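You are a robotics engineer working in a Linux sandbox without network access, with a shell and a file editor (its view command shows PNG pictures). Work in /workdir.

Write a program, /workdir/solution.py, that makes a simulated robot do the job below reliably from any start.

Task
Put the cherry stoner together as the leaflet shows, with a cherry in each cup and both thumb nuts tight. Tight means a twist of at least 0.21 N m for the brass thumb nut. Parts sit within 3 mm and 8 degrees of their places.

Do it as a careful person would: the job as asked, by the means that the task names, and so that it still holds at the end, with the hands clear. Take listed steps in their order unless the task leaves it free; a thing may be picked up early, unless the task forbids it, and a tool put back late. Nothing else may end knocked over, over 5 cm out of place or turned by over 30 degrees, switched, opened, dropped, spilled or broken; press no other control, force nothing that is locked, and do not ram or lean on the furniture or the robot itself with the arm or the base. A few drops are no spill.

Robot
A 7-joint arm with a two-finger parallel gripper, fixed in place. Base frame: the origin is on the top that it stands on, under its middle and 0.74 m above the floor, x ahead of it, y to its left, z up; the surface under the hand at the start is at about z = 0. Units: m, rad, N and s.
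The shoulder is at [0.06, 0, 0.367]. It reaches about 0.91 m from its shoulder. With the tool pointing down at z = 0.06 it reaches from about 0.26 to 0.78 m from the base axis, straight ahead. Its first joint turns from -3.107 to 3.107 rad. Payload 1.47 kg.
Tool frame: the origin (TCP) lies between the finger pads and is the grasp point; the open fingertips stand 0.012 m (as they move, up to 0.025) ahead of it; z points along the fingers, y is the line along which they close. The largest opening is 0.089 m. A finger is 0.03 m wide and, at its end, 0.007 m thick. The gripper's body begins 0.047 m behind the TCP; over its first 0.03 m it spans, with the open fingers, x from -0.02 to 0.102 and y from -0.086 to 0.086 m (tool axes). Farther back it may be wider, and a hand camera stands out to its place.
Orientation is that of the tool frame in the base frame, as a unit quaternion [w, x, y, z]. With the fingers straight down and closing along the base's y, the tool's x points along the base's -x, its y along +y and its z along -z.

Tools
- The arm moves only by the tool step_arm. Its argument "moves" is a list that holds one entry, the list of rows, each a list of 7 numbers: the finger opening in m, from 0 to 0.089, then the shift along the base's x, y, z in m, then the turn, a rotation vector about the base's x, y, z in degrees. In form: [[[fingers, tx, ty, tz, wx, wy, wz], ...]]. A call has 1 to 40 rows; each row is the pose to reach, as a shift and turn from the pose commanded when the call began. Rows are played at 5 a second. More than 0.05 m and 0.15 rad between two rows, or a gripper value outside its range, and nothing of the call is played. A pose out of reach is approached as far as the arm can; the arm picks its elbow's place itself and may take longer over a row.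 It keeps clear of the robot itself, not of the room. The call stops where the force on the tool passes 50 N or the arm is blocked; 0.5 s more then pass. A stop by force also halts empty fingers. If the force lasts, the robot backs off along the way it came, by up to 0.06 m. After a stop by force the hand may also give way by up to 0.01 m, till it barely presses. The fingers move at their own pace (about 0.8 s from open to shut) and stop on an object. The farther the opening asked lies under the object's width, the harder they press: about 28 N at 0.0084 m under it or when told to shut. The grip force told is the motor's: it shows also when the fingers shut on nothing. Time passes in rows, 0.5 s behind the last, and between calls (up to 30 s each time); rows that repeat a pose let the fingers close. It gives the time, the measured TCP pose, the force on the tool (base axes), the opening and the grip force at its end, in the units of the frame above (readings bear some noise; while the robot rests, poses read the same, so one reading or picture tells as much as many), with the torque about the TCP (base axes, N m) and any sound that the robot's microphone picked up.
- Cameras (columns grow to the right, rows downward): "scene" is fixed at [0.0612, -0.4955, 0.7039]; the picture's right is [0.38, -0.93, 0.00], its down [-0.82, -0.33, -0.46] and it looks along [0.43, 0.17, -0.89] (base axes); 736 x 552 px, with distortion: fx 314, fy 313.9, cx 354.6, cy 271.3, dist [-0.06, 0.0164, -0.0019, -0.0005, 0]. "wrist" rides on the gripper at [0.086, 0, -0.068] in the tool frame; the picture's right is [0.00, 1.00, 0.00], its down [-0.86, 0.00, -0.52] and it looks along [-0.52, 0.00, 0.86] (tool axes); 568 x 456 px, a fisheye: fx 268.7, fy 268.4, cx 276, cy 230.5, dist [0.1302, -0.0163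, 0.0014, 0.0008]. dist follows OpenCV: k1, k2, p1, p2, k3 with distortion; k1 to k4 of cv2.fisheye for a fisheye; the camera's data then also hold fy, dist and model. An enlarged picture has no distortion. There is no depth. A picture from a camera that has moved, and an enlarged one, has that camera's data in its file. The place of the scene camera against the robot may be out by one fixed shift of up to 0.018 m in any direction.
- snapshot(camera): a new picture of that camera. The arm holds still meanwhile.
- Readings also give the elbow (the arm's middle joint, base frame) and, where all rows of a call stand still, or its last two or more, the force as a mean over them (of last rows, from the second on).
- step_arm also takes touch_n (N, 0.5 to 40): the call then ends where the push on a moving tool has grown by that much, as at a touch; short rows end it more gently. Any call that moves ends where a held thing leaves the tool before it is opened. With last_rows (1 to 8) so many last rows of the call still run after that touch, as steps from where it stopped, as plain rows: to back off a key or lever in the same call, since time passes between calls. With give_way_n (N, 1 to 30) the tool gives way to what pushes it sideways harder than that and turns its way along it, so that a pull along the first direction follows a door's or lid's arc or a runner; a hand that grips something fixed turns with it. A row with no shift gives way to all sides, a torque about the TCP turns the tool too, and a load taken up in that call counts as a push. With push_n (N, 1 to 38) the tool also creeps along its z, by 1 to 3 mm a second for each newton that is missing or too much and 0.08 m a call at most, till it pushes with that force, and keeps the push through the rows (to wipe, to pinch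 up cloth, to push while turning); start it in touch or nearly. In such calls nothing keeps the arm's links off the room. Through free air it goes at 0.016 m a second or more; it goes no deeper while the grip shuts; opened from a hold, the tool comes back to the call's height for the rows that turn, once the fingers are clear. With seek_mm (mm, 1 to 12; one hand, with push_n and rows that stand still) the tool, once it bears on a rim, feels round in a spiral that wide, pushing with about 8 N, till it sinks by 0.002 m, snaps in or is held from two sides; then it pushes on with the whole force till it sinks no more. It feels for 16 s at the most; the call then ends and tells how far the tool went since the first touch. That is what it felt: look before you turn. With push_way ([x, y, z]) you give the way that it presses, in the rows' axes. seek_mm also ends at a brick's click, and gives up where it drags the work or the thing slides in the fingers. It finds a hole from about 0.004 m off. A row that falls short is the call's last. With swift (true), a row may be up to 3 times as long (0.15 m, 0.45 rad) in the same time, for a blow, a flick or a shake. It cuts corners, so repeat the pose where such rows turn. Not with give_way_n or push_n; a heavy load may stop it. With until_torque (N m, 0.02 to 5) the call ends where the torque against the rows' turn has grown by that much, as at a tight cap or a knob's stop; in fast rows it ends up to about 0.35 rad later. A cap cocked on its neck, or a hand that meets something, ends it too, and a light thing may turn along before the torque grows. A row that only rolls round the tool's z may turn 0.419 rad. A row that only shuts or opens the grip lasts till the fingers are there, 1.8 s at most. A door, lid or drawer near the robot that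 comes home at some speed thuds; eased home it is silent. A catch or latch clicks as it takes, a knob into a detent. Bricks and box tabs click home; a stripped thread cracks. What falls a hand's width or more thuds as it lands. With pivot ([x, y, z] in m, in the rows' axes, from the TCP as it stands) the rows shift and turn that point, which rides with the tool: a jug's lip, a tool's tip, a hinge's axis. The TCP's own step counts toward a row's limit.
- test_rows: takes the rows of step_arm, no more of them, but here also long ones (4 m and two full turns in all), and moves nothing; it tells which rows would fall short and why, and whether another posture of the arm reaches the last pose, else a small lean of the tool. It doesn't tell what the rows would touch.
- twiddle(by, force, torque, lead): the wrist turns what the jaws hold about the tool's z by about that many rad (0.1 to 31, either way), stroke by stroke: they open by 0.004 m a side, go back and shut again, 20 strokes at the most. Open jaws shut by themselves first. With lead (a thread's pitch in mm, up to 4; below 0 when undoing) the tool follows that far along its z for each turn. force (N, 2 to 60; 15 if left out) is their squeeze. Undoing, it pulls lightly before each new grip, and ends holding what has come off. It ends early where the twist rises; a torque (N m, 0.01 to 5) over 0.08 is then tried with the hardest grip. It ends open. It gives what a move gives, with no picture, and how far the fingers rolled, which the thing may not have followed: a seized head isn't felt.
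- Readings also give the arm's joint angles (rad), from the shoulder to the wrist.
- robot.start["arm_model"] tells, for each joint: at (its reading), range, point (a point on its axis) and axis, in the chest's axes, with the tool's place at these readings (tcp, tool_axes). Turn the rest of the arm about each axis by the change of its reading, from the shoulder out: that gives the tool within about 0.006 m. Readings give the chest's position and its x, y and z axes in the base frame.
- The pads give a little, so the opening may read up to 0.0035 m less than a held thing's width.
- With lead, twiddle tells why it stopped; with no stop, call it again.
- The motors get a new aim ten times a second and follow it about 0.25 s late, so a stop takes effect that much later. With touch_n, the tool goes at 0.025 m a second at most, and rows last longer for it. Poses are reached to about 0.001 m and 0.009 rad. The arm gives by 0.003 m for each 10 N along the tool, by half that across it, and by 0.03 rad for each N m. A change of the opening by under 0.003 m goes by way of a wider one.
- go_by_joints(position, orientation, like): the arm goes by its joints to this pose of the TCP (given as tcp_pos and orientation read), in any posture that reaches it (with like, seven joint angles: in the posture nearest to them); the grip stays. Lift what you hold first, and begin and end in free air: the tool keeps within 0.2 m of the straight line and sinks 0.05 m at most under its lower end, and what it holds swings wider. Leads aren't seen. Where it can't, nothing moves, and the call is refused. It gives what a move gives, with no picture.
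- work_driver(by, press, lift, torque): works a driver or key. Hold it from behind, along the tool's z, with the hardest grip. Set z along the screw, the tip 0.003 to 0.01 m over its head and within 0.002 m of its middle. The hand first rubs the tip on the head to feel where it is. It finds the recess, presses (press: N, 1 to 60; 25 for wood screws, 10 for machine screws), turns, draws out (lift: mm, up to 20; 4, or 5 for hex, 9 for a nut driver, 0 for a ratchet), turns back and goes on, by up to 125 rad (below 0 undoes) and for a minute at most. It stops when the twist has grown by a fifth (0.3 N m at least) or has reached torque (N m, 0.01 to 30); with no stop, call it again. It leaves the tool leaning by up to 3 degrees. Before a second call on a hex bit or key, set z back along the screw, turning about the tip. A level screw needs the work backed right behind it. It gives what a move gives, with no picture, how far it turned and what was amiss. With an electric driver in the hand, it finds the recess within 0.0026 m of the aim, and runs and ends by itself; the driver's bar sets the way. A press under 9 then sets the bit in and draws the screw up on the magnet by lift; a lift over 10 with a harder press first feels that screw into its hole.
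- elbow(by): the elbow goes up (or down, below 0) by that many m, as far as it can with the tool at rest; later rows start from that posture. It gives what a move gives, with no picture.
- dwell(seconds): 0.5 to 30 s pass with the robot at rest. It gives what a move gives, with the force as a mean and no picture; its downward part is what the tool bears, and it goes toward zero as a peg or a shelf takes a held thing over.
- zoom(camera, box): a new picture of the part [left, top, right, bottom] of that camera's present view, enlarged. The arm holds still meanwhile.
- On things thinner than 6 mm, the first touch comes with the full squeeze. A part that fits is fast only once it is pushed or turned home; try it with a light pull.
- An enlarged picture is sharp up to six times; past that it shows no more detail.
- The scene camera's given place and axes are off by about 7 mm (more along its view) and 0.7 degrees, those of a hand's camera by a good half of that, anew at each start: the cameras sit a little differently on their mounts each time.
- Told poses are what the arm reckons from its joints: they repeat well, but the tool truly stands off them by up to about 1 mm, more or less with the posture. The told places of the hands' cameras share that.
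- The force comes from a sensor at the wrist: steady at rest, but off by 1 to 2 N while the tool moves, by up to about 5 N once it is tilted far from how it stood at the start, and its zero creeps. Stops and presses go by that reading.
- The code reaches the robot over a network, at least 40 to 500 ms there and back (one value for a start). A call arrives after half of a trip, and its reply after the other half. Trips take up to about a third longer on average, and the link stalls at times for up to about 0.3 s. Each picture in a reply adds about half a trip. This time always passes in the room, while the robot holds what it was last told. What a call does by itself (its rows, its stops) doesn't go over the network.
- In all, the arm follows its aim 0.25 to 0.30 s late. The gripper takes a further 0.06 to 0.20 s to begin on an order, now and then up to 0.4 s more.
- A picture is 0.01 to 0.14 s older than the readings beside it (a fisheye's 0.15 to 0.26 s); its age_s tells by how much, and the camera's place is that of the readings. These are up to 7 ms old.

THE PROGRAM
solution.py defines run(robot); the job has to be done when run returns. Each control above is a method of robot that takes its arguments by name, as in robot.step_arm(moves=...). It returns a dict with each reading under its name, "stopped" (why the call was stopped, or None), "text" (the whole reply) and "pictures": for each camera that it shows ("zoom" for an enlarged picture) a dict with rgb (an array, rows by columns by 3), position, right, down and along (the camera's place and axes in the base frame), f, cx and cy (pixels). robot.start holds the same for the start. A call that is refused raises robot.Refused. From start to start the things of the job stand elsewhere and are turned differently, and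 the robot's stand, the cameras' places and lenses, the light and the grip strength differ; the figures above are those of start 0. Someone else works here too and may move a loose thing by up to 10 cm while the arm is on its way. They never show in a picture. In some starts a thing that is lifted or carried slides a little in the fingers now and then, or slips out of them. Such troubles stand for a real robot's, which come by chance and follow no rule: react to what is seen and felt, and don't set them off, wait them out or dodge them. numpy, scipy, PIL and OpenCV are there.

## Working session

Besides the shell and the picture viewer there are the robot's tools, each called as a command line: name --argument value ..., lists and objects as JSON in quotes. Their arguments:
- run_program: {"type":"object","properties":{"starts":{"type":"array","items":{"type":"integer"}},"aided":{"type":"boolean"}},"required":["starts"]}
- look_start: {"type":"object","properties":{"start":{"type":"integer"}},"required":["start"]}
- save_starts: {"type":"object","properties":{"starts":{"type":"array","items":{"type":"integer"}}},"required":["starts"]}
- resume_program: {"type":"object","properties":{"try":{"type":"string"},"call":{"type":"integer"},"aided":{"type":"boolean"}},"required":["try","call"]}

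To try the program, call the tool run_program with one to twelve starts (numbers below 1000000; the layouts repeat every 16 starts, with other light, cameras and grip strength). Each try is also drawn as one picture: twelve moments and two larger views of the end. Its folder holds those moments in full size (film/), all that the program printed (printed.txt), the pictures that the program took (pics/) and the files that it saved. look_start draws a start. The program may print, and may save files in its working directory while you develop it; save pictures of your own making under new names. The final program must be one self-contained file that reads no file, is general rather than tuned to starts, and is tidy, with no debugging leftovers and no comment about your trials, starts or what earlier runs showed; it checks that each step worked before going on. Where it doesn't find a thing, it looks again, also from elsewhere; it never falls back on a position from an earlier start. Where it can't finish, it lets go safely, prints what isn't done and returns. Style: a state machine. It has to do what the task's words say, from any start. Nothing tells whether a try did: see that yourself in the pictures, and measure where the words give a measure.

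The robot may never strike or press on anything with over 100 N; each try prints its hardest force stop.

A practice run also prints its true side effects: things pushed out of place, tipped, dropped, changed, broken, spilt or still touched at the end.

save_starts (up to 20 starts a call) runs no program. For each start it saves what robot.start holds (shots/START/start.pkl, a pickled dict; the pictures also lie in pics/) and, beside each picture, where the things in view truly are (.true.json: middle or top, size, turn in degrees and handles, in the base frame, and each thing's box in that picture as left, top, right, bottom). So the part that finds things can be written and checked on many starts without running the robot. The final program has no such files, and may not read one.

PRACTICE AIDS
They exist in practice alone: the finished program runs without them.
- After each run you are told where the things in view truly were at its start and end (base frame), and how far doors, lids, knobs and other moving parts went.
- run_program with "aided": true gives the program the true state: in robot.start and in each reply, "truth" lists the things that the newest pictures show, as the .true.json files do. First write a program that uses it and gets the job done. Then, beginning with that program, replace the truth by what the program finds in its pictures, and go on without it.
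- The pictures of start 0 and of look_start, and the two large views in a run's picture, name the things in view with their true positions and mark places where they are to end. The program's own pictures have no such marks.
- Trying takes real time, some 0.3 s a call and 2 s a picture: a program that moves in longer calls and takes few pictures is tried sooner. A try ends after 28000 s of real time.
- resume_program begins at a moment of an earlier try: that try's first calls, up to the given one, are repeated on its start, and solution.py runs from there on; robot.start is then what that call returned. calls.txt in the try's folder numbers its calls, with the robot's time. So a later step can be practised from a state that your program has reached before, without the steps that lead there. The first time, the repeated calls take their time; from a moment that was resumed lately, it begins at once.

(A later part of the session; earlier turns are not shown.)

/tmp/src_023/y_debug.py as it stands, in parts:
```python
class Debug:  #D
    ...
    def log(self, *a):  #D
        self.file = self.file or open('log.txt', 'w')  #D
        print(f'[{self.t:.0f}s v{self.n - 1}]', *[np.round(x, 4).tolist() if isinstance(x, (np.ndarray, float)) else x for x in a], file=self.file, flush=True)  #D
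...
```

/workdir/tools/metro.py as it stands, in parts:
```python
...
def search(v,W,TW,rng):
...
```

run_program --starts '[80,81,83,84,86,87,88,90,92,93,94,95]' --aided true

```text
start 80: the program ran to its end; ended at 1173 s after 2052 calls; force stops 0; side effects: none; picture: runs/025_start80/film.png
truly, at the start (base frame, m): white stone tub middle [0.625, -0.074, 0.018], turned 167.0 degrees; white cup plate middle [0.584, -0.38, 0.012], turned 176.0 degrees; ripe cherry middle [0.23, -0.217, 0.014], turned -148.0 degrees; ripe cherry middle [0.187, -0.244, 0.014], turned -81.0 degrees; ripe cherry middle [0.145, -0.27, 0.014], turned -14.0 degrees; ripe cherry middle [0.206, -0.171, 0.014], turned 53.0 degrees; ripe cherry middle [0.16, -0.197, 0.014], turned 120.0 degrees; ripe cherry middle [0.115, -0.225, 0.014], turned -173.0 degrees; clear splash guard middle [0.772, -0.411, 0.014], turned -175.0 degrees; red punch head middle [0.316, -0.387, 0.038], turned 175.0 degrees; coil spring middle [0.103, -0.468, 0.007], turned 9.0 degrees; coil spring middle [0.151, -0.491, 0.025], turned 150.0 degrees; brass thumb nut middle [0.481, -0.222, 0.018], turned 123.0 degrees; brass thumb nut middle [0.13, -0.161, 0.008], turned 20.0 degrees
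truly, at the end (base frame, m): white stone tub middle [0.441, -0.226, 0.028], turned 180.0 degrees; white cup plate middle [0.44, -0.225, 0.058], turned -180.0 degrees; ripe cherry middle [0.402, -0.245, 0.062], turned -90.0 degrees; ripe cherry middle [0.187, -0.244, 0.014], turned -81.0 degrees; ripe cherry middle [0.145, -0.27, 0.014], turned -14.0 degrees; ripe cherry middle [0.402, -0.206, 0.063], turned 27.0 degrees; ripe cherry middle [0.16, -0.197, 0.014], turned 120.0 degrees; ripe cherry middle [0.115, -0.225, 0.014], turned -173.0 degrees; clear splash guard middle [0.772, -0.411, 0.014], turned -175.0 degrees; red punch head middle [0.316, -0.387, 0.038], turned 175.0 degrees; coil spring middle [0.103, -0.468, 0.007], turned 9.0 degrees; coil spring middle [0.151, -0.491, 0.025], turned 150.0 degrees; brass thumb nut middle [0.416, -0.049, 0.008], turned -146.0 degrees; brass thumb nut middle [0.13, -0.161, 0.008], turned 20.0 degrees; shallow cherry dish middle [0.174, -0.221, 0.006], turned -149.0 degrees; stoner leaflet middle [0.475, -0.565, 0.133], turned 178.0 degrees
Stopped, since there is nowhere to put the cherry. Not done: cherry, cherry, cherry, cherry, cherry, guard, spring, spring, head, nut, nut

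start 81: the program ran to its end; ended at 2521 s after 1731 calls; force stops 0; side effects: cs cherry3 broken; picture: runs/025_start81/film.png
truly, at the start (base frame, m): white stone tub middle [0.552, 0.302, 0.018], turned -69.0 degrees; white cup plate middle [0.621, 0.082, 0.012], turned 33.0 degrees; ripe cherry middle [0.336, -0.068, 0.014], turned -135.0 degrees; ripe cherry middle [0.301, -0.105, 0.014], turned -68.0 degrees; ripe cherry middle [0.266, -0.14, 0.014], turned -1.0 degrees; ripe cherry middle [0.302, -0.029, 0.014], turned 66.0 degrees; ripe cherry middle [0.264, -0.065, 0.014], turned 133.0 degrees; ripe cherry middle [0.227, -0.103, 0.014], turned -160.0 degrees; clear splash guard middle [0.786, 0.2, 0.014], turned -128.0 degrees; red punch head middle [0.442, -0.087, 0.038], turned -139.0 degrees; coil spring middle [0.464, -0.177, 0.025], turned 170.0 degrees; coil spring middle [0.469, 0.012, 0.007], turned -137.0 degrees; brass thumb nut middle [0.412, -0.277, 0.008], turned -61.0 degrees; brass thumb nut middle [0.255, 0.017, 0.008], turned -146.0 degrees
truly, at the end (base frame, m): white stone tub middle [0.435, 0.118, 0.028], turned -135.0 degrees; white cup plate middle [0.435, 0.117, 0.058], turned 45.0 degrees; ripe cherry middle [0.476, 0.13, 0.063], turned 93.0 degrees; ripe cherry middle [0.423, 0.076, 0.062], turned 73.0 degrees; ripe cherry middle [0.449, 0.104, 0.062], turned -138.0 degrees; clear splash guard middle [0.435, 0.118, 0.069], turned -134.0 degrees; red punch head middle [0.435, 0.116, 0.121], turned -135.0 degrees; coil spring middle [0.373, 0.054, 0.095], turned -142.0 degrees; brass thumb nut middle [0.497, 0.179, 0.136], turned -161.0 degrees; brass thumb nut middle [0.255, 0.017, 0.008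], turned -146.0 degrees; shallow cherry dish middle [0.283, -0.085, 0.006], turned -135.0 degrees; cherry glaze bottle middle [0.166, -0.244, 0.064], turned -127.0 degrees; peg board middle [0.338, -0.228, 0.013], turned -135.0 degrees; chilli glaze bottle middle [0.06, -0.279, 0.064], turned -130.0 degrees; apple glaze bottle middle [0.148, -0.361, 0.064], turned -147.0 degrees; stoner leaflet middle [0.685, -0.134, 0.133], turned -135.0 degrees
Stopped, since no nut was found. Not done: nut, nut

start 83: the program ran to its end; ended at 1608 s after 982 calls; force stops 0; side effects: none; picture: runs/025_start83/film.png
truly, at the start (base frame, m): white stone tub middle [0.69, -0.198, 0.018], turned 85.0 degrees; white cup plate middle [0.544, -0.376, 0.012], turned -177.0 degrees; ripe cherry middle [0.2, -0.242, 0.014], turned 171.0 degrees; ripe cherry middle [0.149, -0.235, 0.014], turned -122.0 degrees; ripe cherry middle [0.1, -0.227, 0.014], turned -55.0 degrees; ripe cherry middle [0.21, -0.191, 0.014], turned 12.0 degrees; ripe cherry middle [0.159, -0.182, 0.014], turned 79.0 degrees; ripe cherry middle [0.107, -0.174, 0.014], turned 146.0 degrees; clear splash guard middle [0.747, -0.417, 0.014], turned -169.0 degrees; red punch head middle [0.315, -0.396, 0.038], turned -176.0 degrees; coil spring middle [0.004, -0.371, 0.025], turned 27.0 degrees; coil spring middle [0.379, -0.312, 0.007], turned 179.0 degrees; brass thumb nut middle [0.406, -0.204, 0.018], turned 144.0 degrees; brass thumb nut middle [0.086, -0.511, 0.008], turned 107.0 degrees; stoner leaflet middle [0.44, -0.554, 0.133], turned -177.0 degrees; shallow cherry dish middle [0.154, -0.209, 0.006], turned 171.0 degrees
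truly, at the end (base frame, m): white stone tub middle [0.441, -0.226, 0.028], turned -180.0 degrees; white cup plate middle [0.44, -0.226, 0.058], turned 0.0 degrees; ripe cherry middle [0.402, -0.245, 0.062], turned -113.0 degrees; ripe cherry middle [0.44, -0.246, 0.062], turned -27.0 degrees; ripe cherry middle [0.478, -0.246, 0.062], turned 27.0 degrees; clear splash guard middle [0.44, -0.226, 0.066], turned 180.0 degrees; red punch head middle [0.441, -0.225, 0.121], turned -180.0 degrees; coil spring middle [0.352, -0.225, 0.095], turned -97.0 degrees; brass thumb nut middle [0.352, -0.225, 0.135], turned 150.0 degrees; brass thumb nut middle [0.528, -0.225, 0.135], turned 127.0 degrees; stoner leaflet middle [0.44, -0.554, 0.133], turned -177.0 degrees; shallow cherry dish middle [0.154, -0.209, 0.006], turned 171.0 degrees; peg board middle [0.128, -0.4, 0.013], turned -180.0 degrees; cherry glaze bottle middle [-0.005, -0.29, 0.064], turned -172.0 degrees
The stoner is put together and both nuts are tight.

start 84: the program ran to its end; ended at 2220 s after 1492 calls; force stops 0; side effects: none; picture: runs/025_start84/film.png
truly, at the start (base frame, m): white stone tub middle [0.698, -0.077, 0.018], turned -146.0 degrees; white cup plate middle [0.549, -0.381, 0.012], turned 171.0 degrees; ripe cherry middle [0.208, -0.221, 0.014], turned -171.0 degrees; ripe cherry middle [0.158, -0.229, 0.014], turned -104.0 degrees; ripe cherry middle [0.108, -0.237, 0.014], turned -37.0 degrees; ripe cherry middle [0.203, -0.169, 0.014], turned 30.0 degrees; ripe cherry middle [0.151, -0.175, 0.014], turned 97.0 degrees; ripe cherry middle [0.099, -0.183, 0.014], turned 164.0 degrees; clear splash guard middle [0.726, -0.311, 0.014], turned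 95.0 degrees; red punch head middle [0.315, -0.367, 0.038], turned -180.0 degrees; coil spring middle [0.085, -0.327, 0.025], turned -170.0 degrees; coil spring middle [0.416, -0.432, 0.025], turned 104.0 degrees; brass thumb nut middle [0.366, -0.292, 0.009], turned -22.0 degrees; brass thumb nut middle [0.235, -0.442, 0.008], turned 151.0 degrees; stoner leaflet middle [0.44, -0.579, 0.133], turned 180.0 degrees; peg board middle [0.128, -0.4, 0.013], turned -180.0 degrees
truly, at the end (base frame, m): white stone tub middle [0.441, -0.226, 0.028], turned -180.0 degrees; white cup plate middle [0.44, -0.226, 0.058], turned 0.0 degrees; ripe cherry middle [0.402, -0.245, 0.062], turned -110.0 degrees; ripe cherry middle [0.44, -0.246, 0.063], turned -38.0 degrees; ripe cherry middle [0.478, -0.246, 0.063], turned -64.0 degrees; ripe cherry middle [0.402, -0.205, 0.063], turned -106.0 degrees; ripe cherry middle [0.441, -0.206, 0.063], turned 139.0 degrees; clear splash guard middle [0.441, -0.226, 0.069], turned 1.0 degrees; red punch head middle [0.441, -0.226, 0.122], turned 180.0 degrees; coil spring middle [0.351, -0.226, 0.095], turned 125.0 degrees; brass thumb nut middle [0.528, -0.225, 0.135], turned -173.0 degrees; brass thumb nut middle [0.352, -0.225, 0.136], turned -44.0 degrees; chilli glaze bottle middle [-0.105, -0.24, 0.064], turned -175.0 degrees; apple glaze bottle middle [-0.1, -0.36, 0.064], turned 168.0 degrees; cherry glaze bottle middle [-0.005, -0.29, 0.064], turned -172.0 degrees; bottling leaflet middle [-0.315, -0.579, 0.133], turned 180.0 degrees
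Stopped, since no nut was found. Not done: nut, nut

start 86: the program ran to its end; ended at 1703 s after 946 calls; force stops 0; side effects: none; picture: runs/025_start86/film.png
truly, at the start (base frame, m): white stone tub middle [0.611, 0.359, 0.018], turned -15.0 degrees; white cup plate middle [0.663, 0.144, 0.012], turned -134.0 degrees; ripe cherry middle [0.314, 0.002, 0.014], turned -102.0 degrees; ripe cherry middle [0.305, -0.048, 0.014], turned -35.0 degrees; ripe cherry middle [0.295, -0.097, 0.014], turned 32.0 degrees; ripe cherry middle [0.264, 0.015, 0.014], turned 99.0 degrees; ripe cherry middle [0.252, -0.036, 0.014], turned 166.0 degrees; ripe cherry middle [0.241, -0.087, 0.014], turned -127.0 degrees; clear splash guard middle [0.813, 0.259, 0.014], turned 129.0 degrees; red punch head middle [0.466, -0.008, 0.038], turned -41.0 degrees; coil spring middle [0.45, -0.286, 0.025], turned -43.0 degrees; coil spring middle [0.386, -0.225, 0.025], turned 43.0 degrees; brass thumb nut middle [0.497, -0.221, 0.008], turned -86.0 degrees; brass thumb nut middle [0.358, -0.285, 0.008], turned -57.0 degrees; stoner leaflet middle [0.724, -0.064, 0.133], turned -136.0 degrees; peg board middle [0.404, -0.168, 0.013], turned -122.0 degrees
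truly, at the end (base frame, m): white stone tub middle [0.471, 0.152, 0.028], turned 45.0 degrees; white cup plate middle [0.471, 0.152, 0.058], turned -135.0 degrees; ripe cherry middle [0.458, 0.112, 0.062], turned -69.0 degrees; ripe cherry middle [0.484, 0.138, 0.062], turned 6.0 degrees; ripe cherry middle [0.512, 0.165, 0.062], turned 66.0 degrees; ripe cherry middle [0.43, 0.14, 0.062], turned 121.0 degrees; ripe cherry middle [0.457, 0.167, 0.062], turned -164.0 degrees; ripe cherry middle [0.484, 0.194, 0.063], turned 174.0 degrees; clear splash guard middle [0.47, 0.152, 0.066], turned -135.0 degrees; red punch head middle [0.47, 0.152, 0.121], turned 45.0 degrees; coil spring middle [0.408, 0.09, 0.095], turned 17.0 degrees; coil spring middle [0.533, 0.215, 0.095], turned 101.0 degrees; brass thumb nut middle [0.408, 0.09, 0.135], turned 43.0 degrees; brass thumb nut middle [0.533, 0.214, 0.135], turned -84.0 degrees; stoner leaflet middle [0.724, -0.064, 0.133], turned -136.0 degrees; shallow cherry dish middle [0.279, -0.042, 0.006], turned -102.0 degrees
The stoner is put together and both nuts are tight.

start 87: the program ran to its end; ended at 1968 s after 930 calls; force stops 0; side effects: cs cherry0 broken; picture: runs/025_start87/film.png
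truly, at the start (base frame, m): white stone tub middle [0.551, 0.007, 0.018], turned -33.0 degrees; white cup plate middle [0.533, -0.303, 0.012], turned -173.0 degrees; ripe cherry middle [0.246, -0.248, 0.014], turned 178.0 degrees; ripe cherry middle [0.195, -0.247, 0.014], turned -115.0 degrees; ripe cherry middle [0.145, -0.245, 0.014], turned -48.0 degrees; ripe cherry middle [0.251, -0.196, 0.014], turned 19.0 degrees; ripe cherry middle [0.199, -0.193, 0.014], turned 86.0 degrees; ripe cherry middle [0.146, -0.191, 0.014], turned 153.0 degrees; clear splash guard middle [0.744, -0.416, 0.014], turned 38.0 degrees; red punch head middle [0.359, -0.313, 0.038], turned -95.0 degrees; coil spring middle [0.248, -0.37, 0.025], turned -143.0 degrees; coil spring middle [0.053, -0.275, 0.025], turned 118.0 degrees; brass thumb nut middle [0.039, -0.356, 0.008], turned -93.0 degrees; brass thumb nut middle [0.216, -0.113, 0.008], turned 29.0 degrees; stoner leaflet middle [0.44, -0.529, 0.133], turned 180.0 degrees
truly, at the end (base frame, m): white stone tub middle [0.441, -0.174, 0.028], turned 0.0 degrees; white cup plate middle [0.441, -0.175, 0.058], turned 180.0 degrees; ripe cherry middle [0.402, -0.195, 0.062], turned -19.0 degrees; ripe cherry middle [0.441, -0.196, 0.063], turned 137.0 degrees; ripe cherry middle [0.479, -0.195, 0.062], turned -125.0 degrees; clear splash guard middle [0.441, -0.176, 0.066], turned 0.0 degrees; red punch head middle [0.44, -0.175, 0.121], turned 0.0 degrees; coil spring middle [0.528, -0.176, 0.095], turned -130.0 degrees; coil spring middle [0.351, -0.175, 0.095], turned 128.0 degrees; brass thumb nut middle [0.352, -0.175, 0.135], turned -30.0 degrees; brass thumb nut middle [0.528, -0.175, 0.135], turned 45.0 degrees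; shallow cherry dish middle [0.197, -0.22, 0.006], turned 177.0 degrees; stoner leaflet middle [0.44, -0.529, 0.133], turned 180.0 degrees; peg board middle [0.128, -0.35, 0.013], turned -180.0 degrees; cherry glaze bottle middle [-0.005, -0.24, 0.064], turned -172.0 degrees
The stoner is put together and both nuts are tight.

start 88: the program ran to its end; ended at 1674 s after 970 calls; force stops 0; side effects: none; picture: runs/025_start88/film.png
truly, at the start (base frame, m): white stone tub middle [0.725, -0.11, 0.018], turned -55.0 degrees; white cup plate middle [0.629, -0.385, 0.012], turned 7.0 degrees; ripe cherry middle [0.244, -0.211, 0.014], turned 153.0 degrees; ripe cherry middle [0.198, -0.19, 0.014], turned -140.0 degrees; ripe cherry middle [0.154, -0.167, 0.014], turned -73.0 degrees; ripe cherry middle [0.27, -0.167, 0.014], turned -6.0 degrees; ripe cherry middle [0.224, -0.142, 0.014], turned 61.0 degrees; ripe cherry middle [0.177, -0.118, 0.014], turned 128.0 degrees; clear splash guard middle [0.815, -0.36, 0.014], turned -70.0 degrees; red punch head middle [0.383, -0.355, 0.038], turned 154.0 degrees; coil spring middle [0.206, -0.472, 0.025], turned 3.0 degrees; coil spring middle [0.245, -0.503, 0.025], turned -67.0 degrees; brass thumb nut middle [0.154, -0.415, 0.01], turned 124.0 degrees; brass thumb nut middle [0.064, -0.412, 0.008], turned -155.0 degrees; peg board middle [0.204, -0.362, 0.013], turned -168.0 degrees; cherry glaze bottle middle [0.045, -0.29, 0.064], turned -172.0 degrees
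truly, at the end (base frame, m): white stone tub middle [0.491, -0.226, 0.028], turned 0.0 degrees; white cup plate middle [0.49, -0.224, 0.058], turned 0.0 degrees; ripe cherry middle [0.452, -0.204, 0.062], turned -23.0 degrees; ripe cherry middle [0.49, -0.204, 0.062], turned -68.0 degrees; ripe cherry middle [0.529, -0.205, 0.062], turned -32.0 degrees; ripe cherry middle [0.452, -0.244, 0.062], turned -19.0 degrees; ripe cherry middle [0.491, -0.245, 0.062], turned 157.0 degrees; ripe cherry middle [0.529, -0.244, 0.062], turned 157.0 degrees; clear splash guard middle [0.491, -0.223, 0.066], turned 0.0 degrees; red punch head middle [0.49, -0.225, 0.121], turned -180.0 degrees; coil spring middle [0.578, -0.224, 0.095], turned 45.0 degrees; coil spring middle [0.401, -0.225, 0.095], turned -92.0 degrees; brass thumb nut middle [0.578, -0.225, 0.135], turned 25.0 degrees; brass thumb nut middle [0.402, -0.225, 0.135], turned 144.0 degrees; peg board middle [0.204, -0.362, 0.013], turned -168.0 degrees; stoner leaflet middle [0.49, -0.579, 0.133], turned 180.0 degrees
The stoner is put together and both nuts are tight.

start 90: the program ran to its end; ended at 1089 s after 862 calls; force stops 0; side effects: none; picture: runs/025_start90/film.png
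truly, at the start (base frame, m): white stone tub middle [0.751, -0.095, 0.018], turned 149.0 degrees; white cup plate middle [0.595, -0.347, 0.012], turned 180.0 degrees; ripe cherry middle [0.273, -0.172, 0.014], turned 179.0 degrees; ripe cherry middle [0.222, -0.172, 0.014], turned -114.0 degrees; ripe cherry middle [0.172, -0.171, 0.014], turned -47.0 degrees; ripe cherry middle [0.276, -0.12, 0.014], turned 20.0 degrees; ripe cherry middle [0.224, -0.118, 0.014], turned 87.0 degrees; ripe cherry middle [0.171, -0.117, 0.014], turned 154.0 degrees; clear splash guard middle [0.786, -0.316, 0.014], turned -59.0 degrees; red punch head middle [0.346, -0.333, 0.038], turned 179.0 degrees; coil spring middle [0.215, -0.409, 0.025], turned 19.0 degrees; coil spring middle [0.451, -0.403, 0.025], turned 72.0 degrees; brass thumb nut middle [0.374, -0.155, 0.011], turned 139.0 degrees; brass thumb nut middle [0.195, -0.066, 0.008], turned 64.0 degrees
truly, at the end (base frame, m): white stone tub middle [0.491, -0.176, 0.028], turned -180.0 degrees; white cup plate middle [0.49, -0.175, 0.058], turned -180.0 degrees; ripe cherry middle [0.452, -0.195, 0.063], turned -106.0 degrees; ripe cherry middle [0.491, -0.195, 0.063], turned -37.0 degrees; ripe cherry middle [0.528, -0.196, 0.062], turned 22.0 degrees; ripe cherry middle [0.452, -0.155, 0.063], turned -104.0 degrees; ripe cherry middle [0.491, -0.156, 0.063], turned 149.0 degrees; ripe cherry middle [0.529, -0.155, 0.062], turned 155.0 degrees; clear splash guard middle [0.786, -0.316, 0.014], turned -59.0 degrees; red punch head middle [0.346, -0.333, 0.038], turned 179.0 degrees; coil spring middle [0.215, -0.409, 0.025], turned 19.0 degrees; coil spring middle [0.451, -0.403, 0.025], turned 72.0 degrees; brass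 thumb nut middle [0.39, 0.005, 0.008], turned -173.0 degrees; brass thumb nut middle [0.195, -0.066, 0.008], turned 64.0 degrees
Stopped, since no guard was found. Not done: guard, spring, spring, head, nut, nut

start 92: the program ran to its end; ended at 1853 s after 1005 calls; force stops 0; side effects: cs cherry3 broken; picture: runs/025_start92/film.png
truly, at the start (base frame, m): white stone tub middle [0.622, -0.007, 0.018], turned 84.0 degrees; white cup plate middle [0.539, -0.319, 0.012], turned 179.0 degrees; ripe cherry middle [0.245, -0.245, 0.014], turned 174.0 degrees; ripe cherry middle [0.195, -0.241, 0.014], turned -119.0 degrees; ripe cherry middle [0.145, -0.235, 0.014], turned -52.0 degrees; ripe cherry middle [0.254, -0.194, 0.014], turned 15.0 degrees; ripe cherry middle [0.202, -0.187, 0.014], turned 82.0 degrees; ripe cherry middle [0.15, -0.181, 0.014], turned 149.0 degrees; clear splash guard middle [0.741, -0.375, 0.014], turned 139.0 degrees; red punch head middle [0.316, -0.334, 0.038], turned 180.0 degrees; coil spring middle [0.277, -0.405, 0.025], turned 144.0 degrees; coil spring middle [0.034, -0.39, 0.025], turned 89.0 degrees; brass thumb nut middle [0.213, -0.1, 0.008], turned -11.0 degrees; brass thumb nut middle [0.152, -0.096, 0.008], turned 93.0 degrees
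truly, at the end (base frame, m): white stone tub middle [0.44, -0.175, 0.028], turned 0.0 degrees; white cup plate middle [0.439, -0.175, 0.058], turned -180.0 degrees; ripe cherry middle [0.401, -0.155, 0.062], turned -24.0 degrees; ripe cherry middle [0.439, -0.155, 0.062], turned -68.0 degrees; ripe cherry middle [0.477, -0.156, 0.062], turned -7.0 degrees; ripe cherry middle [0.401, -0.196, 0.063], turned 3.0 degrees; ripe cherry middle [0.44, -0.196, 0.062], turned 156.0 degrees; ripe cherry middle [0.478, -0.195, 0.063], turned -154.0 degrees; clear splash guard middle [0.438, -0.176, 0.066], turned -180.0 degrees; red punch head middle [0.44, -0.175, 0.121], turned 180.0 degrees; coil spring middle [0.352, -0.175, 0.095], turned -171.0 degrees; brass thumb nut middle [0.352, -0.175, 0.136], turned 72.0 degrees; brass thumb nut middle [0.528, -0.175, 0.135], turned -36.0 degrees; shallow cherry dish middle [0.198, -0.214, 0.006], turned 173.0 degrees
The stoner is put together and both nuts are tight.

start 93: the program ran to its end; ended at 640 s after 552 calls; force stops 0; side effects: none; picture: runs/025_start93/film.png
truly, at the start (base frame, m): white stone tub middle [0.796, -0.094, 0.018], turned 38.0 degrees; white cup plate middle [0.633, -0.373, 0.012], turned -179.0 degrees; ripe cherry middle [0.335, -0.283, 0.014], turned -180.0 degrees; ripe cherry middle [0.284, -0.284, 0.014], turned -113.0 degrees; ripe cherry middle [0.234, -0.284, 0.014], turned -46.0 degrees; ripe cherry middle [0.338, -0.231, 0.014], turned 21.0 degrees; ripe cherry middle [0.285, -0.23, 0.014], turned 88.0 degrees; ripe cherry middle [0.233, -0.23, 0.014], turned 155.0 degrees; clear splash guard middle [0.825, -0.329, 0.014], turned -59.0 degrees;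 red punch head middle [0.412, -0.381, 0.038], turned 177.0 degrees; coil spring middle [0.544, -0.294, 0.025], turned -20.0 degrees; coil spring middle [0.423, -0.273, 0.007], turned 6.0 degrees; brass thumb nut middle [0.259, -0.16, 0.008], turned -166.0 degrees; brass thumb nut middle [0.259, -0.503, 0.008], turned 116.0 degrees; shallow cherry dish middle [0.285, -0.257, 0.006], turned 180.0 degrees
truly, at the end (base frame, m): white stone tub middle [0.543, -0.226, 0.032], turned 0.0 degrees; white cup plate middle [0.633, -0.373, 0.012], turned -179.0 degrees; ripe cherry middle [0.335, -0.283, 0.014], turned -180.0 degrees; ripe cherry middle [0.284, -0.284, 0.014], turned -113.0 degrees; ripe cherry middle [0.234, -0.284, 0.014], turned -46.0 degrees; ripe cherry middle [0.338, -0.231, 0.014], turned 21.0 degrees; ripe cherry middle [0.285, -0.23, 0.014], turned 88.0 degrees; ripe cherry middle [0.233, -0.23, 0.014], turned 155.0 degrees; clear splash guard middle [0.825, -0.329, 0.014], turned -59.0 degrees; red punch head middle [0.36, -0.011, 0.038], turned -180.0 degrees; coil spring middle [0.568, -0.05, 0.025], turned 11.0 degrees; coil spring middle [0.594, 0.075, 0.007], turned 90.0 degrees; brass thumb nut middle [0.259, -0.16, 0.008], turned -166.0 degrees; brass thumb nut middle [0.259, -0.503, 0.008], turned 116.0 degrees
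Stopped, since no tub was found. Not done: tub, plate, cherry, cherry, cherry, cherry, cherry, cherry, guard, spring, spring, head, nut, nut

start 94: the program ran to its end; ended at 1652 s after 1105 calls; force stops 0; side effects: none; picture: runs/025_start94/film.png
truly, at the start (base frame, m): white stone tub middle [0.719, -0.228, 0.018], turned -132.0 degrees; white cup plate middle [0.542, -0.39, 0.012], turned -172.0 degrees; ripe cherry middle [0.226, -0.296, 0.014], turned 173.0 degrees; ripe cherry middle [0.175, -0.291, 0.014], turned -120.0 degrees; ripe cherry middle [0.126, -0.285, 0.014], turned -53.0 degrees; ripe cherry middle [0.235, -0.244, 0.014], turned 14.0 degrees; ripe cherry middle [0.183, -0.237, 0.014], turned 81.0 degrees; ripe cherry middle [0.131, -0.231, 0.014], turned 148.0 degrees; clear splash guard middle [0.751, -0.403, 0.014], turned -111.0 degrees; red punch head middle [0.31, -0.375, 0.038], turned 180.0 degrees; coil spring middle [0.385, -0.231, 0.035], turned 113.0 degrees; coil spring middle [0.319, -0.29, 0.025], turned -160.0 degrees; brass thumb nut middle [0.29, -0.448, 0.008], turned -149.0 degrees; brass thumb nut middle [0.251, -0.159, 0.008], turned -136.0 degrees; shallow cherry dish middle [0.179, -0.264, 0.006], turned 173.0 degrees; stoner leaflet middle [0.44, -0.579, 0.133], turned 180.0 degrees
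truly, at the end (base frame, m): white stone tub middle [0.441, -0.224, 0.028], turned 180.0 degrees; white cup plate middle [0.44, -0.224, 0.058], turned 180.0 degrees; ripe cherry middle [0.402, -0.204, 0.062], turned -26.0 degrees; ripe cherry middle [0.44, -0.205, 0.062], turned -24.0 degrees; ripe cherry middle [0.478, -0.205, 0.062], turned 14.0 degrees; ripe cherry middle [0.402, -0.245, 0.062], turned -11.0 degrees; ripe cherry middle [0.441, -0.245, 0.062], turned 144.0 degrees; ripe cherry middle [0.479, -0.244, 0.063], turned -144.0 degrees; clear splash guard middle [0.441, -0.224, 0.066], turned 180.0 degrees; red punch head middle [0.44, -0.226, 0.121], turned 180.0 degrees; coil spring middle [0.352, -0.225, 0.095], turned -146.0 degrees; brass thumb nut middle [0.352, -0.225, 0.135], turned 28.0 degrees; brass thumb nut middle [0.528, -0.225, 0.135], turned -131.0 degrees; shallow cherry dish middle [0.179, -0.264, 0.006], turned 173.0 degrees
The stoner is put together and both nuts are tight.

start 95: the program ran to its end; ended at 1800 s after 988 calls; force stops 0; side effects: none; picture: runs/025_start95/film.png
truly, at the start (base frame, m): white stone tub middle [0.66, -0.005, 0.018], turned -21.0 degrees; white cup plate middle [0.584, -0.325, 0.012], turned -172.0 degrees; ripe cherry middle [0.319, -0.144, 0.014], turned 153.0 degrees; ripe cherry middle [0.273, -0.122, 0.014], turned -140.0 degrees; ripe cherry middle [0.229, -0.099, 0.014], turned -73.0 degrees; ripe cherry middle [0.345, -0.099, 0.014], turned -6.0 degrees; ripe cherry middle [0.299, -0.074, 0.014], turned 61.0 degrees; ripe cherry middle [0.252, -0.05, 0.014], turned 128.0 degrees; clear splash guard middle [0.798, -0.315, 0.014], turned -172.0 degrees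; red punch head middle [0.36, -0.325, 0.038], turned 180.0 degrees; coil spring middle [0.093, -0.447, 0.025], turned 121.0 degrees; coil spring middle [0.356, -0.258, 0.025], turned -93.0 degrees; brass thumb nut middle [0.056, -0.353, 0.008], turned -94.0 degrees; brass thumb nut middle [0.349, -0.393, 0.008], turned -30.0 degrees; cherry glaze bottle middle [0.045, -0.24, 0.064], turned -172.0 degrees; peg board middle [0.178, -0.35, 0.013], turned -180.0 degrees
truly, at the end (base frame, m): white stone tub middle [0.491, -0.175, 0.028], turned 0.0 degrees; white cup plate middle [0.49, -0.175, 0.058], turned -180.0 degrees; ripe cherry middle [0.453, -0.195, 0.062], turned -116.0 degrees; ripe cherry middle [0.49, -0.194, 0.062], turned -15.0 degrees; ripe cherry middle [0.529, -0.194, 0.062], turned 156.0 degrees; clear splash guard middle [0.491, -0.175, 0.066], turned -180.0 degrees; red punch head middle [0.491, -0.175, 0.121], turned 180.0 degrees; coil spring middle [0.578, -0.174, 0.095], turned 176.0 degrees; coil spring middle [0.402, -0.174, 0.095], turned -78.0 degrees; brass thumb nut middle [0.578, -0.175, 0.135], turned -85.0 degrees; brass thumb nut middle [0.402, -0.175, 0.135], turned -132.0 degrees; shallow cherry dish middle [0.286, -0.098, 0.006], turned 153.0 degrees; stoner leaflet middle [0.49, -0.529, 0.133], turned 180.0 degrees; peg board middle [0.178, -0.35, 0.013], turned -180.0 degrees; cherry glaze bottle middle [0.045, -0.24, 0.064], turned -172.0 degrees
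The stoner is put together and both nuts are tight.
```

```bash
cd /workdir; for s in 80 81 83 84 86 87 88 90 92 93 94 95; do echo "== $s"; grep SETBACK runs/025_start$s/log.txt | sed 's/SETBACK //; s/\[0\..*//; s/\[-0\..*//' | cut -c1-130 | awk '{k=$0; sub(/^\[[^]]*\]/,"",k); if(k==p){n++} else {if(n)print "     x" n+1; n=0; print}; p=k} END{if(n)print "     x" n+1}' | head -14; done
```

```text
== 80
[157s v31] carry nut a move was stopped: stopped in row 8: the held thing left the tool; the commanded pose is now the measured on
[183s v37] locate nut the nut is not where it was seen 
[488s v77] carry cherry there is nowhere to put the cherry 
     x28
== 81
[188s v33] locate tub the tub is not where it was seen 
     x2
[323s v52] insert tub the tub does not go in 
[417s v62] check tub the tub does not sit right 
     x3
[807s v107] grasp tub the tub does not lie as it did 
[1427s v179] carry guard a move was stopped: stopped in row 19: the held thing left the tool; the commanded pose is now the measur
[1456s v185] locate guard the guard is not where it was seen 
     x3
[1902s v273] locate head the head is not where it was seen 
[2006s v287] locate nut the nut is not where it was seen 
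     x4
== 83
[363s v58] grasp cherry the fingers did not close on the cherry alone 
== 84
[120s v28] locate nut the nut is not where it was seen 
[240s v63] reach nut the nut does not lie as it did 
[252s v65] locate nut the nut is not where it was seen 
[343s v80] reach nut the nut does not lie as it did 
[470s v97] reach plate the plate does not lie as it did 
[844s v146] check cherry the cherry does not sit right 
[1138s v185] check spring the spring does not sit right 
     x2
[1258s v201] reach spring the hand met something on its way to the spring 
[1269s v203] locate spring the spring is not where it was seen 
[1444s v226] reach nut the nut does not lie as it did 
[1898s v242] check nut the nut does not sit right 
[1905s v244] locate nut the nut is not where it was seen 
[1986s v268] check nut the nut does not sit right 
== 86
== 87
[823s v93] grasp cherry the fingers did not close on the cherry alone 
== 88
[1258s v149] reach nut the nut does not lie as it did 
[1271s v151] locate nut the nut is not where it was seen 
== 90
[676s v99] locate guard the guard is not where it was seen 
     x4
== 92
[771s v106] check guard the guard does not sit right 
[786s v109] reach guard the guard does not lie as it did 
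== 93
[227s v43] plan spring there is no way to grip the spring 
     x2
[331s v56] carry tub the tub slipped out 
== 94
[662s v109] locate guard the guard is not where it was seen 
     x2
== 95
```

```bash
cd /workdir && for s in 80 81 83 84 86 87 88 90 92 93 94 95; do echo -n "$s: "; grep -A1 "> grasp cherry" runs/025_start$s/log.txt | grep shut | awk '{printf "%s/%s/%s  ", $4,$5,$6}'; echo; done; grep -h between runs/025_start*/log.txt | awk '{printf "%s/%s ", $4,$5}' | cut -c1-600
```

```text
80: 22.4/23.5/2.0  21.2/21.9/1.5  
81: 18.2/19.2/1.5  21.2/22.0/1.7  18.8/20.0/1.1  21.2/22.4/1.9  21.2/22.4/2.1  21.2/22.4/2.4  
83: 21.2/19.9/18.2  22.4/23.3/1.7  21.8/22.1/1.2  19.4/19.9/1.3  21.2/22.1/1.7  21.2/22.3/0.9  19.4/20.9/2.2  
84: 22.4/23.2/1.8  21.2/22.0/1.1  21.8/22.0/1.1  20.0/20.4/1.3  22.4/22.8/0.9  21.2/22.0/2.2  
86: 22.4/23.2/1.9  20.6/21.5/2.0  21.2/22.0/1.2  21.2/22.0/1.3  21.8/22.3/1.0  21.8/22.3/1.0  
87: 21.2/22.0/1.8  20.0/21.2/1.5  20.6/21.6/1.3  20.0/20.8/1.2  21.2/22.4/1.8  21.2/19.6/16.1  22.4/23.2/1.5  
88: 21.2/22.0/1.9  21.2/22.0/0.9  18.8/19.5/1.0  19.4/20.5/2.7  20.0/20.5/0.9  20.6/21.1/1.2  
90: 22.4/23.2/1.7  21.8/22.4/0.9  21.2/22.0/1.5  21.8/22.4/1.0  21.2/22.0/1.6  18.8/19.6/2.5  
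92: 18.8/19.2/1.1  22.4/23.2/2.3  21.8/22.0/2.0  20.0/20.8/1.1  21.2/22.5/1.3  21.8/22.5/1.1  
93: 
94: 21.2/22.0/1.8  22.4/22.8/1.4  19.4/20.0/1.3  21.2/22.0/1.8  21.8/22.4/1.1  20.6/20.8/1.3  
95: 20.0/21.3/1.0  19.4/20.5/2.0  20.6/21.3/1.8  20.6/21.5/2.5  21.2/22.0/1.5  21.8/22.7/1.1  
0.7882659/0.5 0.6422965/0.7 0.7715177/0.7 0.8670153/1.0 0.8699481/0.4 0.8041026/1.1 0.7220761/0.6 0.8221436/0.6 0.6598925/0.4 0.70730793/0.2 0.74418163/0.3 
```

```bash
cd /workdir && cat > /tmp/t13.py <<'EOF'
import re,glob,sys
for s in (81,83,87,88,90,92,95):
    d=f'runs/025_start{s}'; T={int(l.split()[0]):l for l in open(d+'/trace.txt')}
    for l in open(d+'/log.txt'):
        if '> grasp cherry' in l:
            n=int(l.split()[-1])+1; out=[]
            while 'step_arm 3' in T[n] and float(re.search(r'\[([\d.]+),',T[n]).group(1))<25:
                m=re.search(r'\[([\d.]+),.*-> (\d+)s.*F\[(.*?)\].*gap ([\d.]+) ([\d.]+)N (.*)',T[n]); out.append(f'{m.group(1)}:{m.group(4)}/{m.group(5)}'+('!' if m.group(6).strip() else '')); n+=1
            print(s,n,' '.join(out))
EOF
python /tmp/t13.py
```

```text
81 730 22.4:22.4/0.3 21.8:22.4/0.3 21.2:20.8/0.1! 20.6:20.8/0.5 20.0:20.8/0.1 19.4:19.2/0.5! 18.8:19.6/0.3 18.2:19.2/1.5
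81 780 22.4:22.4/0.1! 21.8:22.4/0.1 21.2:22.0/1.7!
81 836 22.4:22.8/0.1 21.8:22.0/0.6 21.2:22.0/0.5 20.6:20.0/0.2! 20.0:20.4/0.5 19.4:20.4/0.1 18.8:20.0/1.1!
81 884 22.4:22.8/0.1 21.8:22.8/0.2 21.2:22.4/1.9!
81 925 22.4:22.8/0.2 21.8:22.4/0.3 21.2:22.4/2.1
81 973 22.4:22.8/0.8! 21.8:22.8/0.5 21.2:22.4/2.4!
83 283 22.4:22.3/0.5 21.8:22.3/0.1 21.2:19.9/18.2
83 308 22.4:23.3/1.7
83 357 22.4:22.8/0.0 21.8:22.1/1.2
83 409 22.4:22.3/0.8 21.8:22.3/0.5 21.2:22.3/0.1 20.6:20.4/0.1! 20.0:20.4/0.1 19.4:19.9/1.3
83 455 22.4:22.3/0.3 21.8:22.3/0.3 21.2:22.1/1.7
83 511 22.4:22.8/0.0 21.8:22.3/0.1 21.2:22.3/0.9
83 559 22.4:22.1/0.0 21.8:22.1/0.0 21.2:21.1/0.1 20.6:21.1/0.1 20.0:20.9/0.7 19.4:20.9/2.2
87 244 22.4:22.4/0.8 21.8:22.4/0.3 21.2:22.0/1.8!
87 298 22.4:22.4/0.1! 21.8:22.4/0.1 21.2:29.6/0.1 20.6:21.2/0.3! 20.0:21.2/1.5!
87 345 22.4:22.4/0.1 21.8:22.4/0.0 21.2:36.4/0.1 20.6:21.6/1.3
87 395 22.4:22.4/0.6 21.8:22.4/0.3 21.2:21.2/0.1! 20.6:21.2/0.0 20.0:20.8/1.2!
87 440 22.4:22.8/0.8! 21.8:22.8/0.7 21.2:22.4/1.8
87 486 22.4:22.4/0.4 21.8:22.4/0.2 21.2:19.6/16.1!
87 508 22.4:23.2/1.5
88 225 22.4:22.3/0.7 21.8:22.3/0.4 21.2:22.0/1.9
88 274 22.4:22.3/0.1! 21.8:22.3/0.0 21.2:22.0/0.9
88 332 22.4:22.9/0.0 21.8:22.0/0.1 21.2:22.0/0.4 20.6:20.8/0.1! 20.0:20.8/0.0 19.4:20.1/0.5 18.8:19.5/1.0
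88 380 22.4:22.3/0.4 21.8:22.3/0.1 21.2:20.8/0.2! 20.6:20.8/0.3 20.0:20.8/0.3 19.4:20.5/2.7
88 426 22.4:22.3/0.7 21.8:22.3/0.4 21.2:22.3/0.8 20.6:20.5/0.2! 20.0:20.5/0.9
88 479 22.4:22.3/0.4 21.8:22.3/0.3 21.2:21.7/0.5! 20.6:21.1/1.2
90 235 22.4:23.2/1.7
90 283 22.4:22.4/0.8 21.8:22.4/0.9
90 335 22.4:22.4/0.7 21.8:22.4/0.6 21.2:22.0/1.5
90 380 22.4:22.8/0.1 21.8:22.4/1.0
90 429 22.4:22.4/0.4 21.8:22.4/0.7 21.2:22.0/1.6
90 481 22.4:22.4/0.5 21.8:22.4/0.4 21.2:21.6/0.1! 20.6:20.4/0.2 20.0:20.4/0.0 19.4:20.0/0.6 18.8:19.6/2.5
92 210 22.4:22.7/0.0 21.8:22.5/0.2 21.2:21.3/0.0! 20.6:21.5/0.0 20.0:20.5/0.7! 19.4:20.5/0.5 18.8:19.2/1.1!
92 253 22.4:23.2/2.3
92 297 22.4:22.7/0.1 21.8:22.0/2.0
92 345 22.4:22.7/0.1 21.8:22.5/0.7 21.2:21.3/0.0! 20.6:21.3/0.1 20.0:20.8/1.1
92 394 22.4:22.7/0.1 21.8:22.7/0.1 21.2:22.5/1.3
92 440 22.4:22.5/0.7 21.8:22.5/1.1
95 303 22.4:22.5/0.0! 21.8:22.5/0.1 21.2:21.5/0.6! 20.6:21.5/0.8 20.0:21.3/1.0!
95 350 22.4:22.5/0.1 21.8:22.5/0.4 21.2:22.5/0.6 20.6:20.5/0.0! 20.0:20.5/0.1 19.4:20.5/2.0
95 399 22.4:22.7/0.0 21.8:22.0/0.8 21.2:22.0/0.7 20.6:21.3/1.8!
95 451 22.4:22.0/0.6 21.8:22.0/0.4 21.2:22.0/0.3 20.6:21.5/2.5
95 501 22.4:22.5/0.6 21.8:22.5/0.1 21.2:22.0/1.5
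95 545 22.4:22.7/0.4 21.8:22.7/1.1
```

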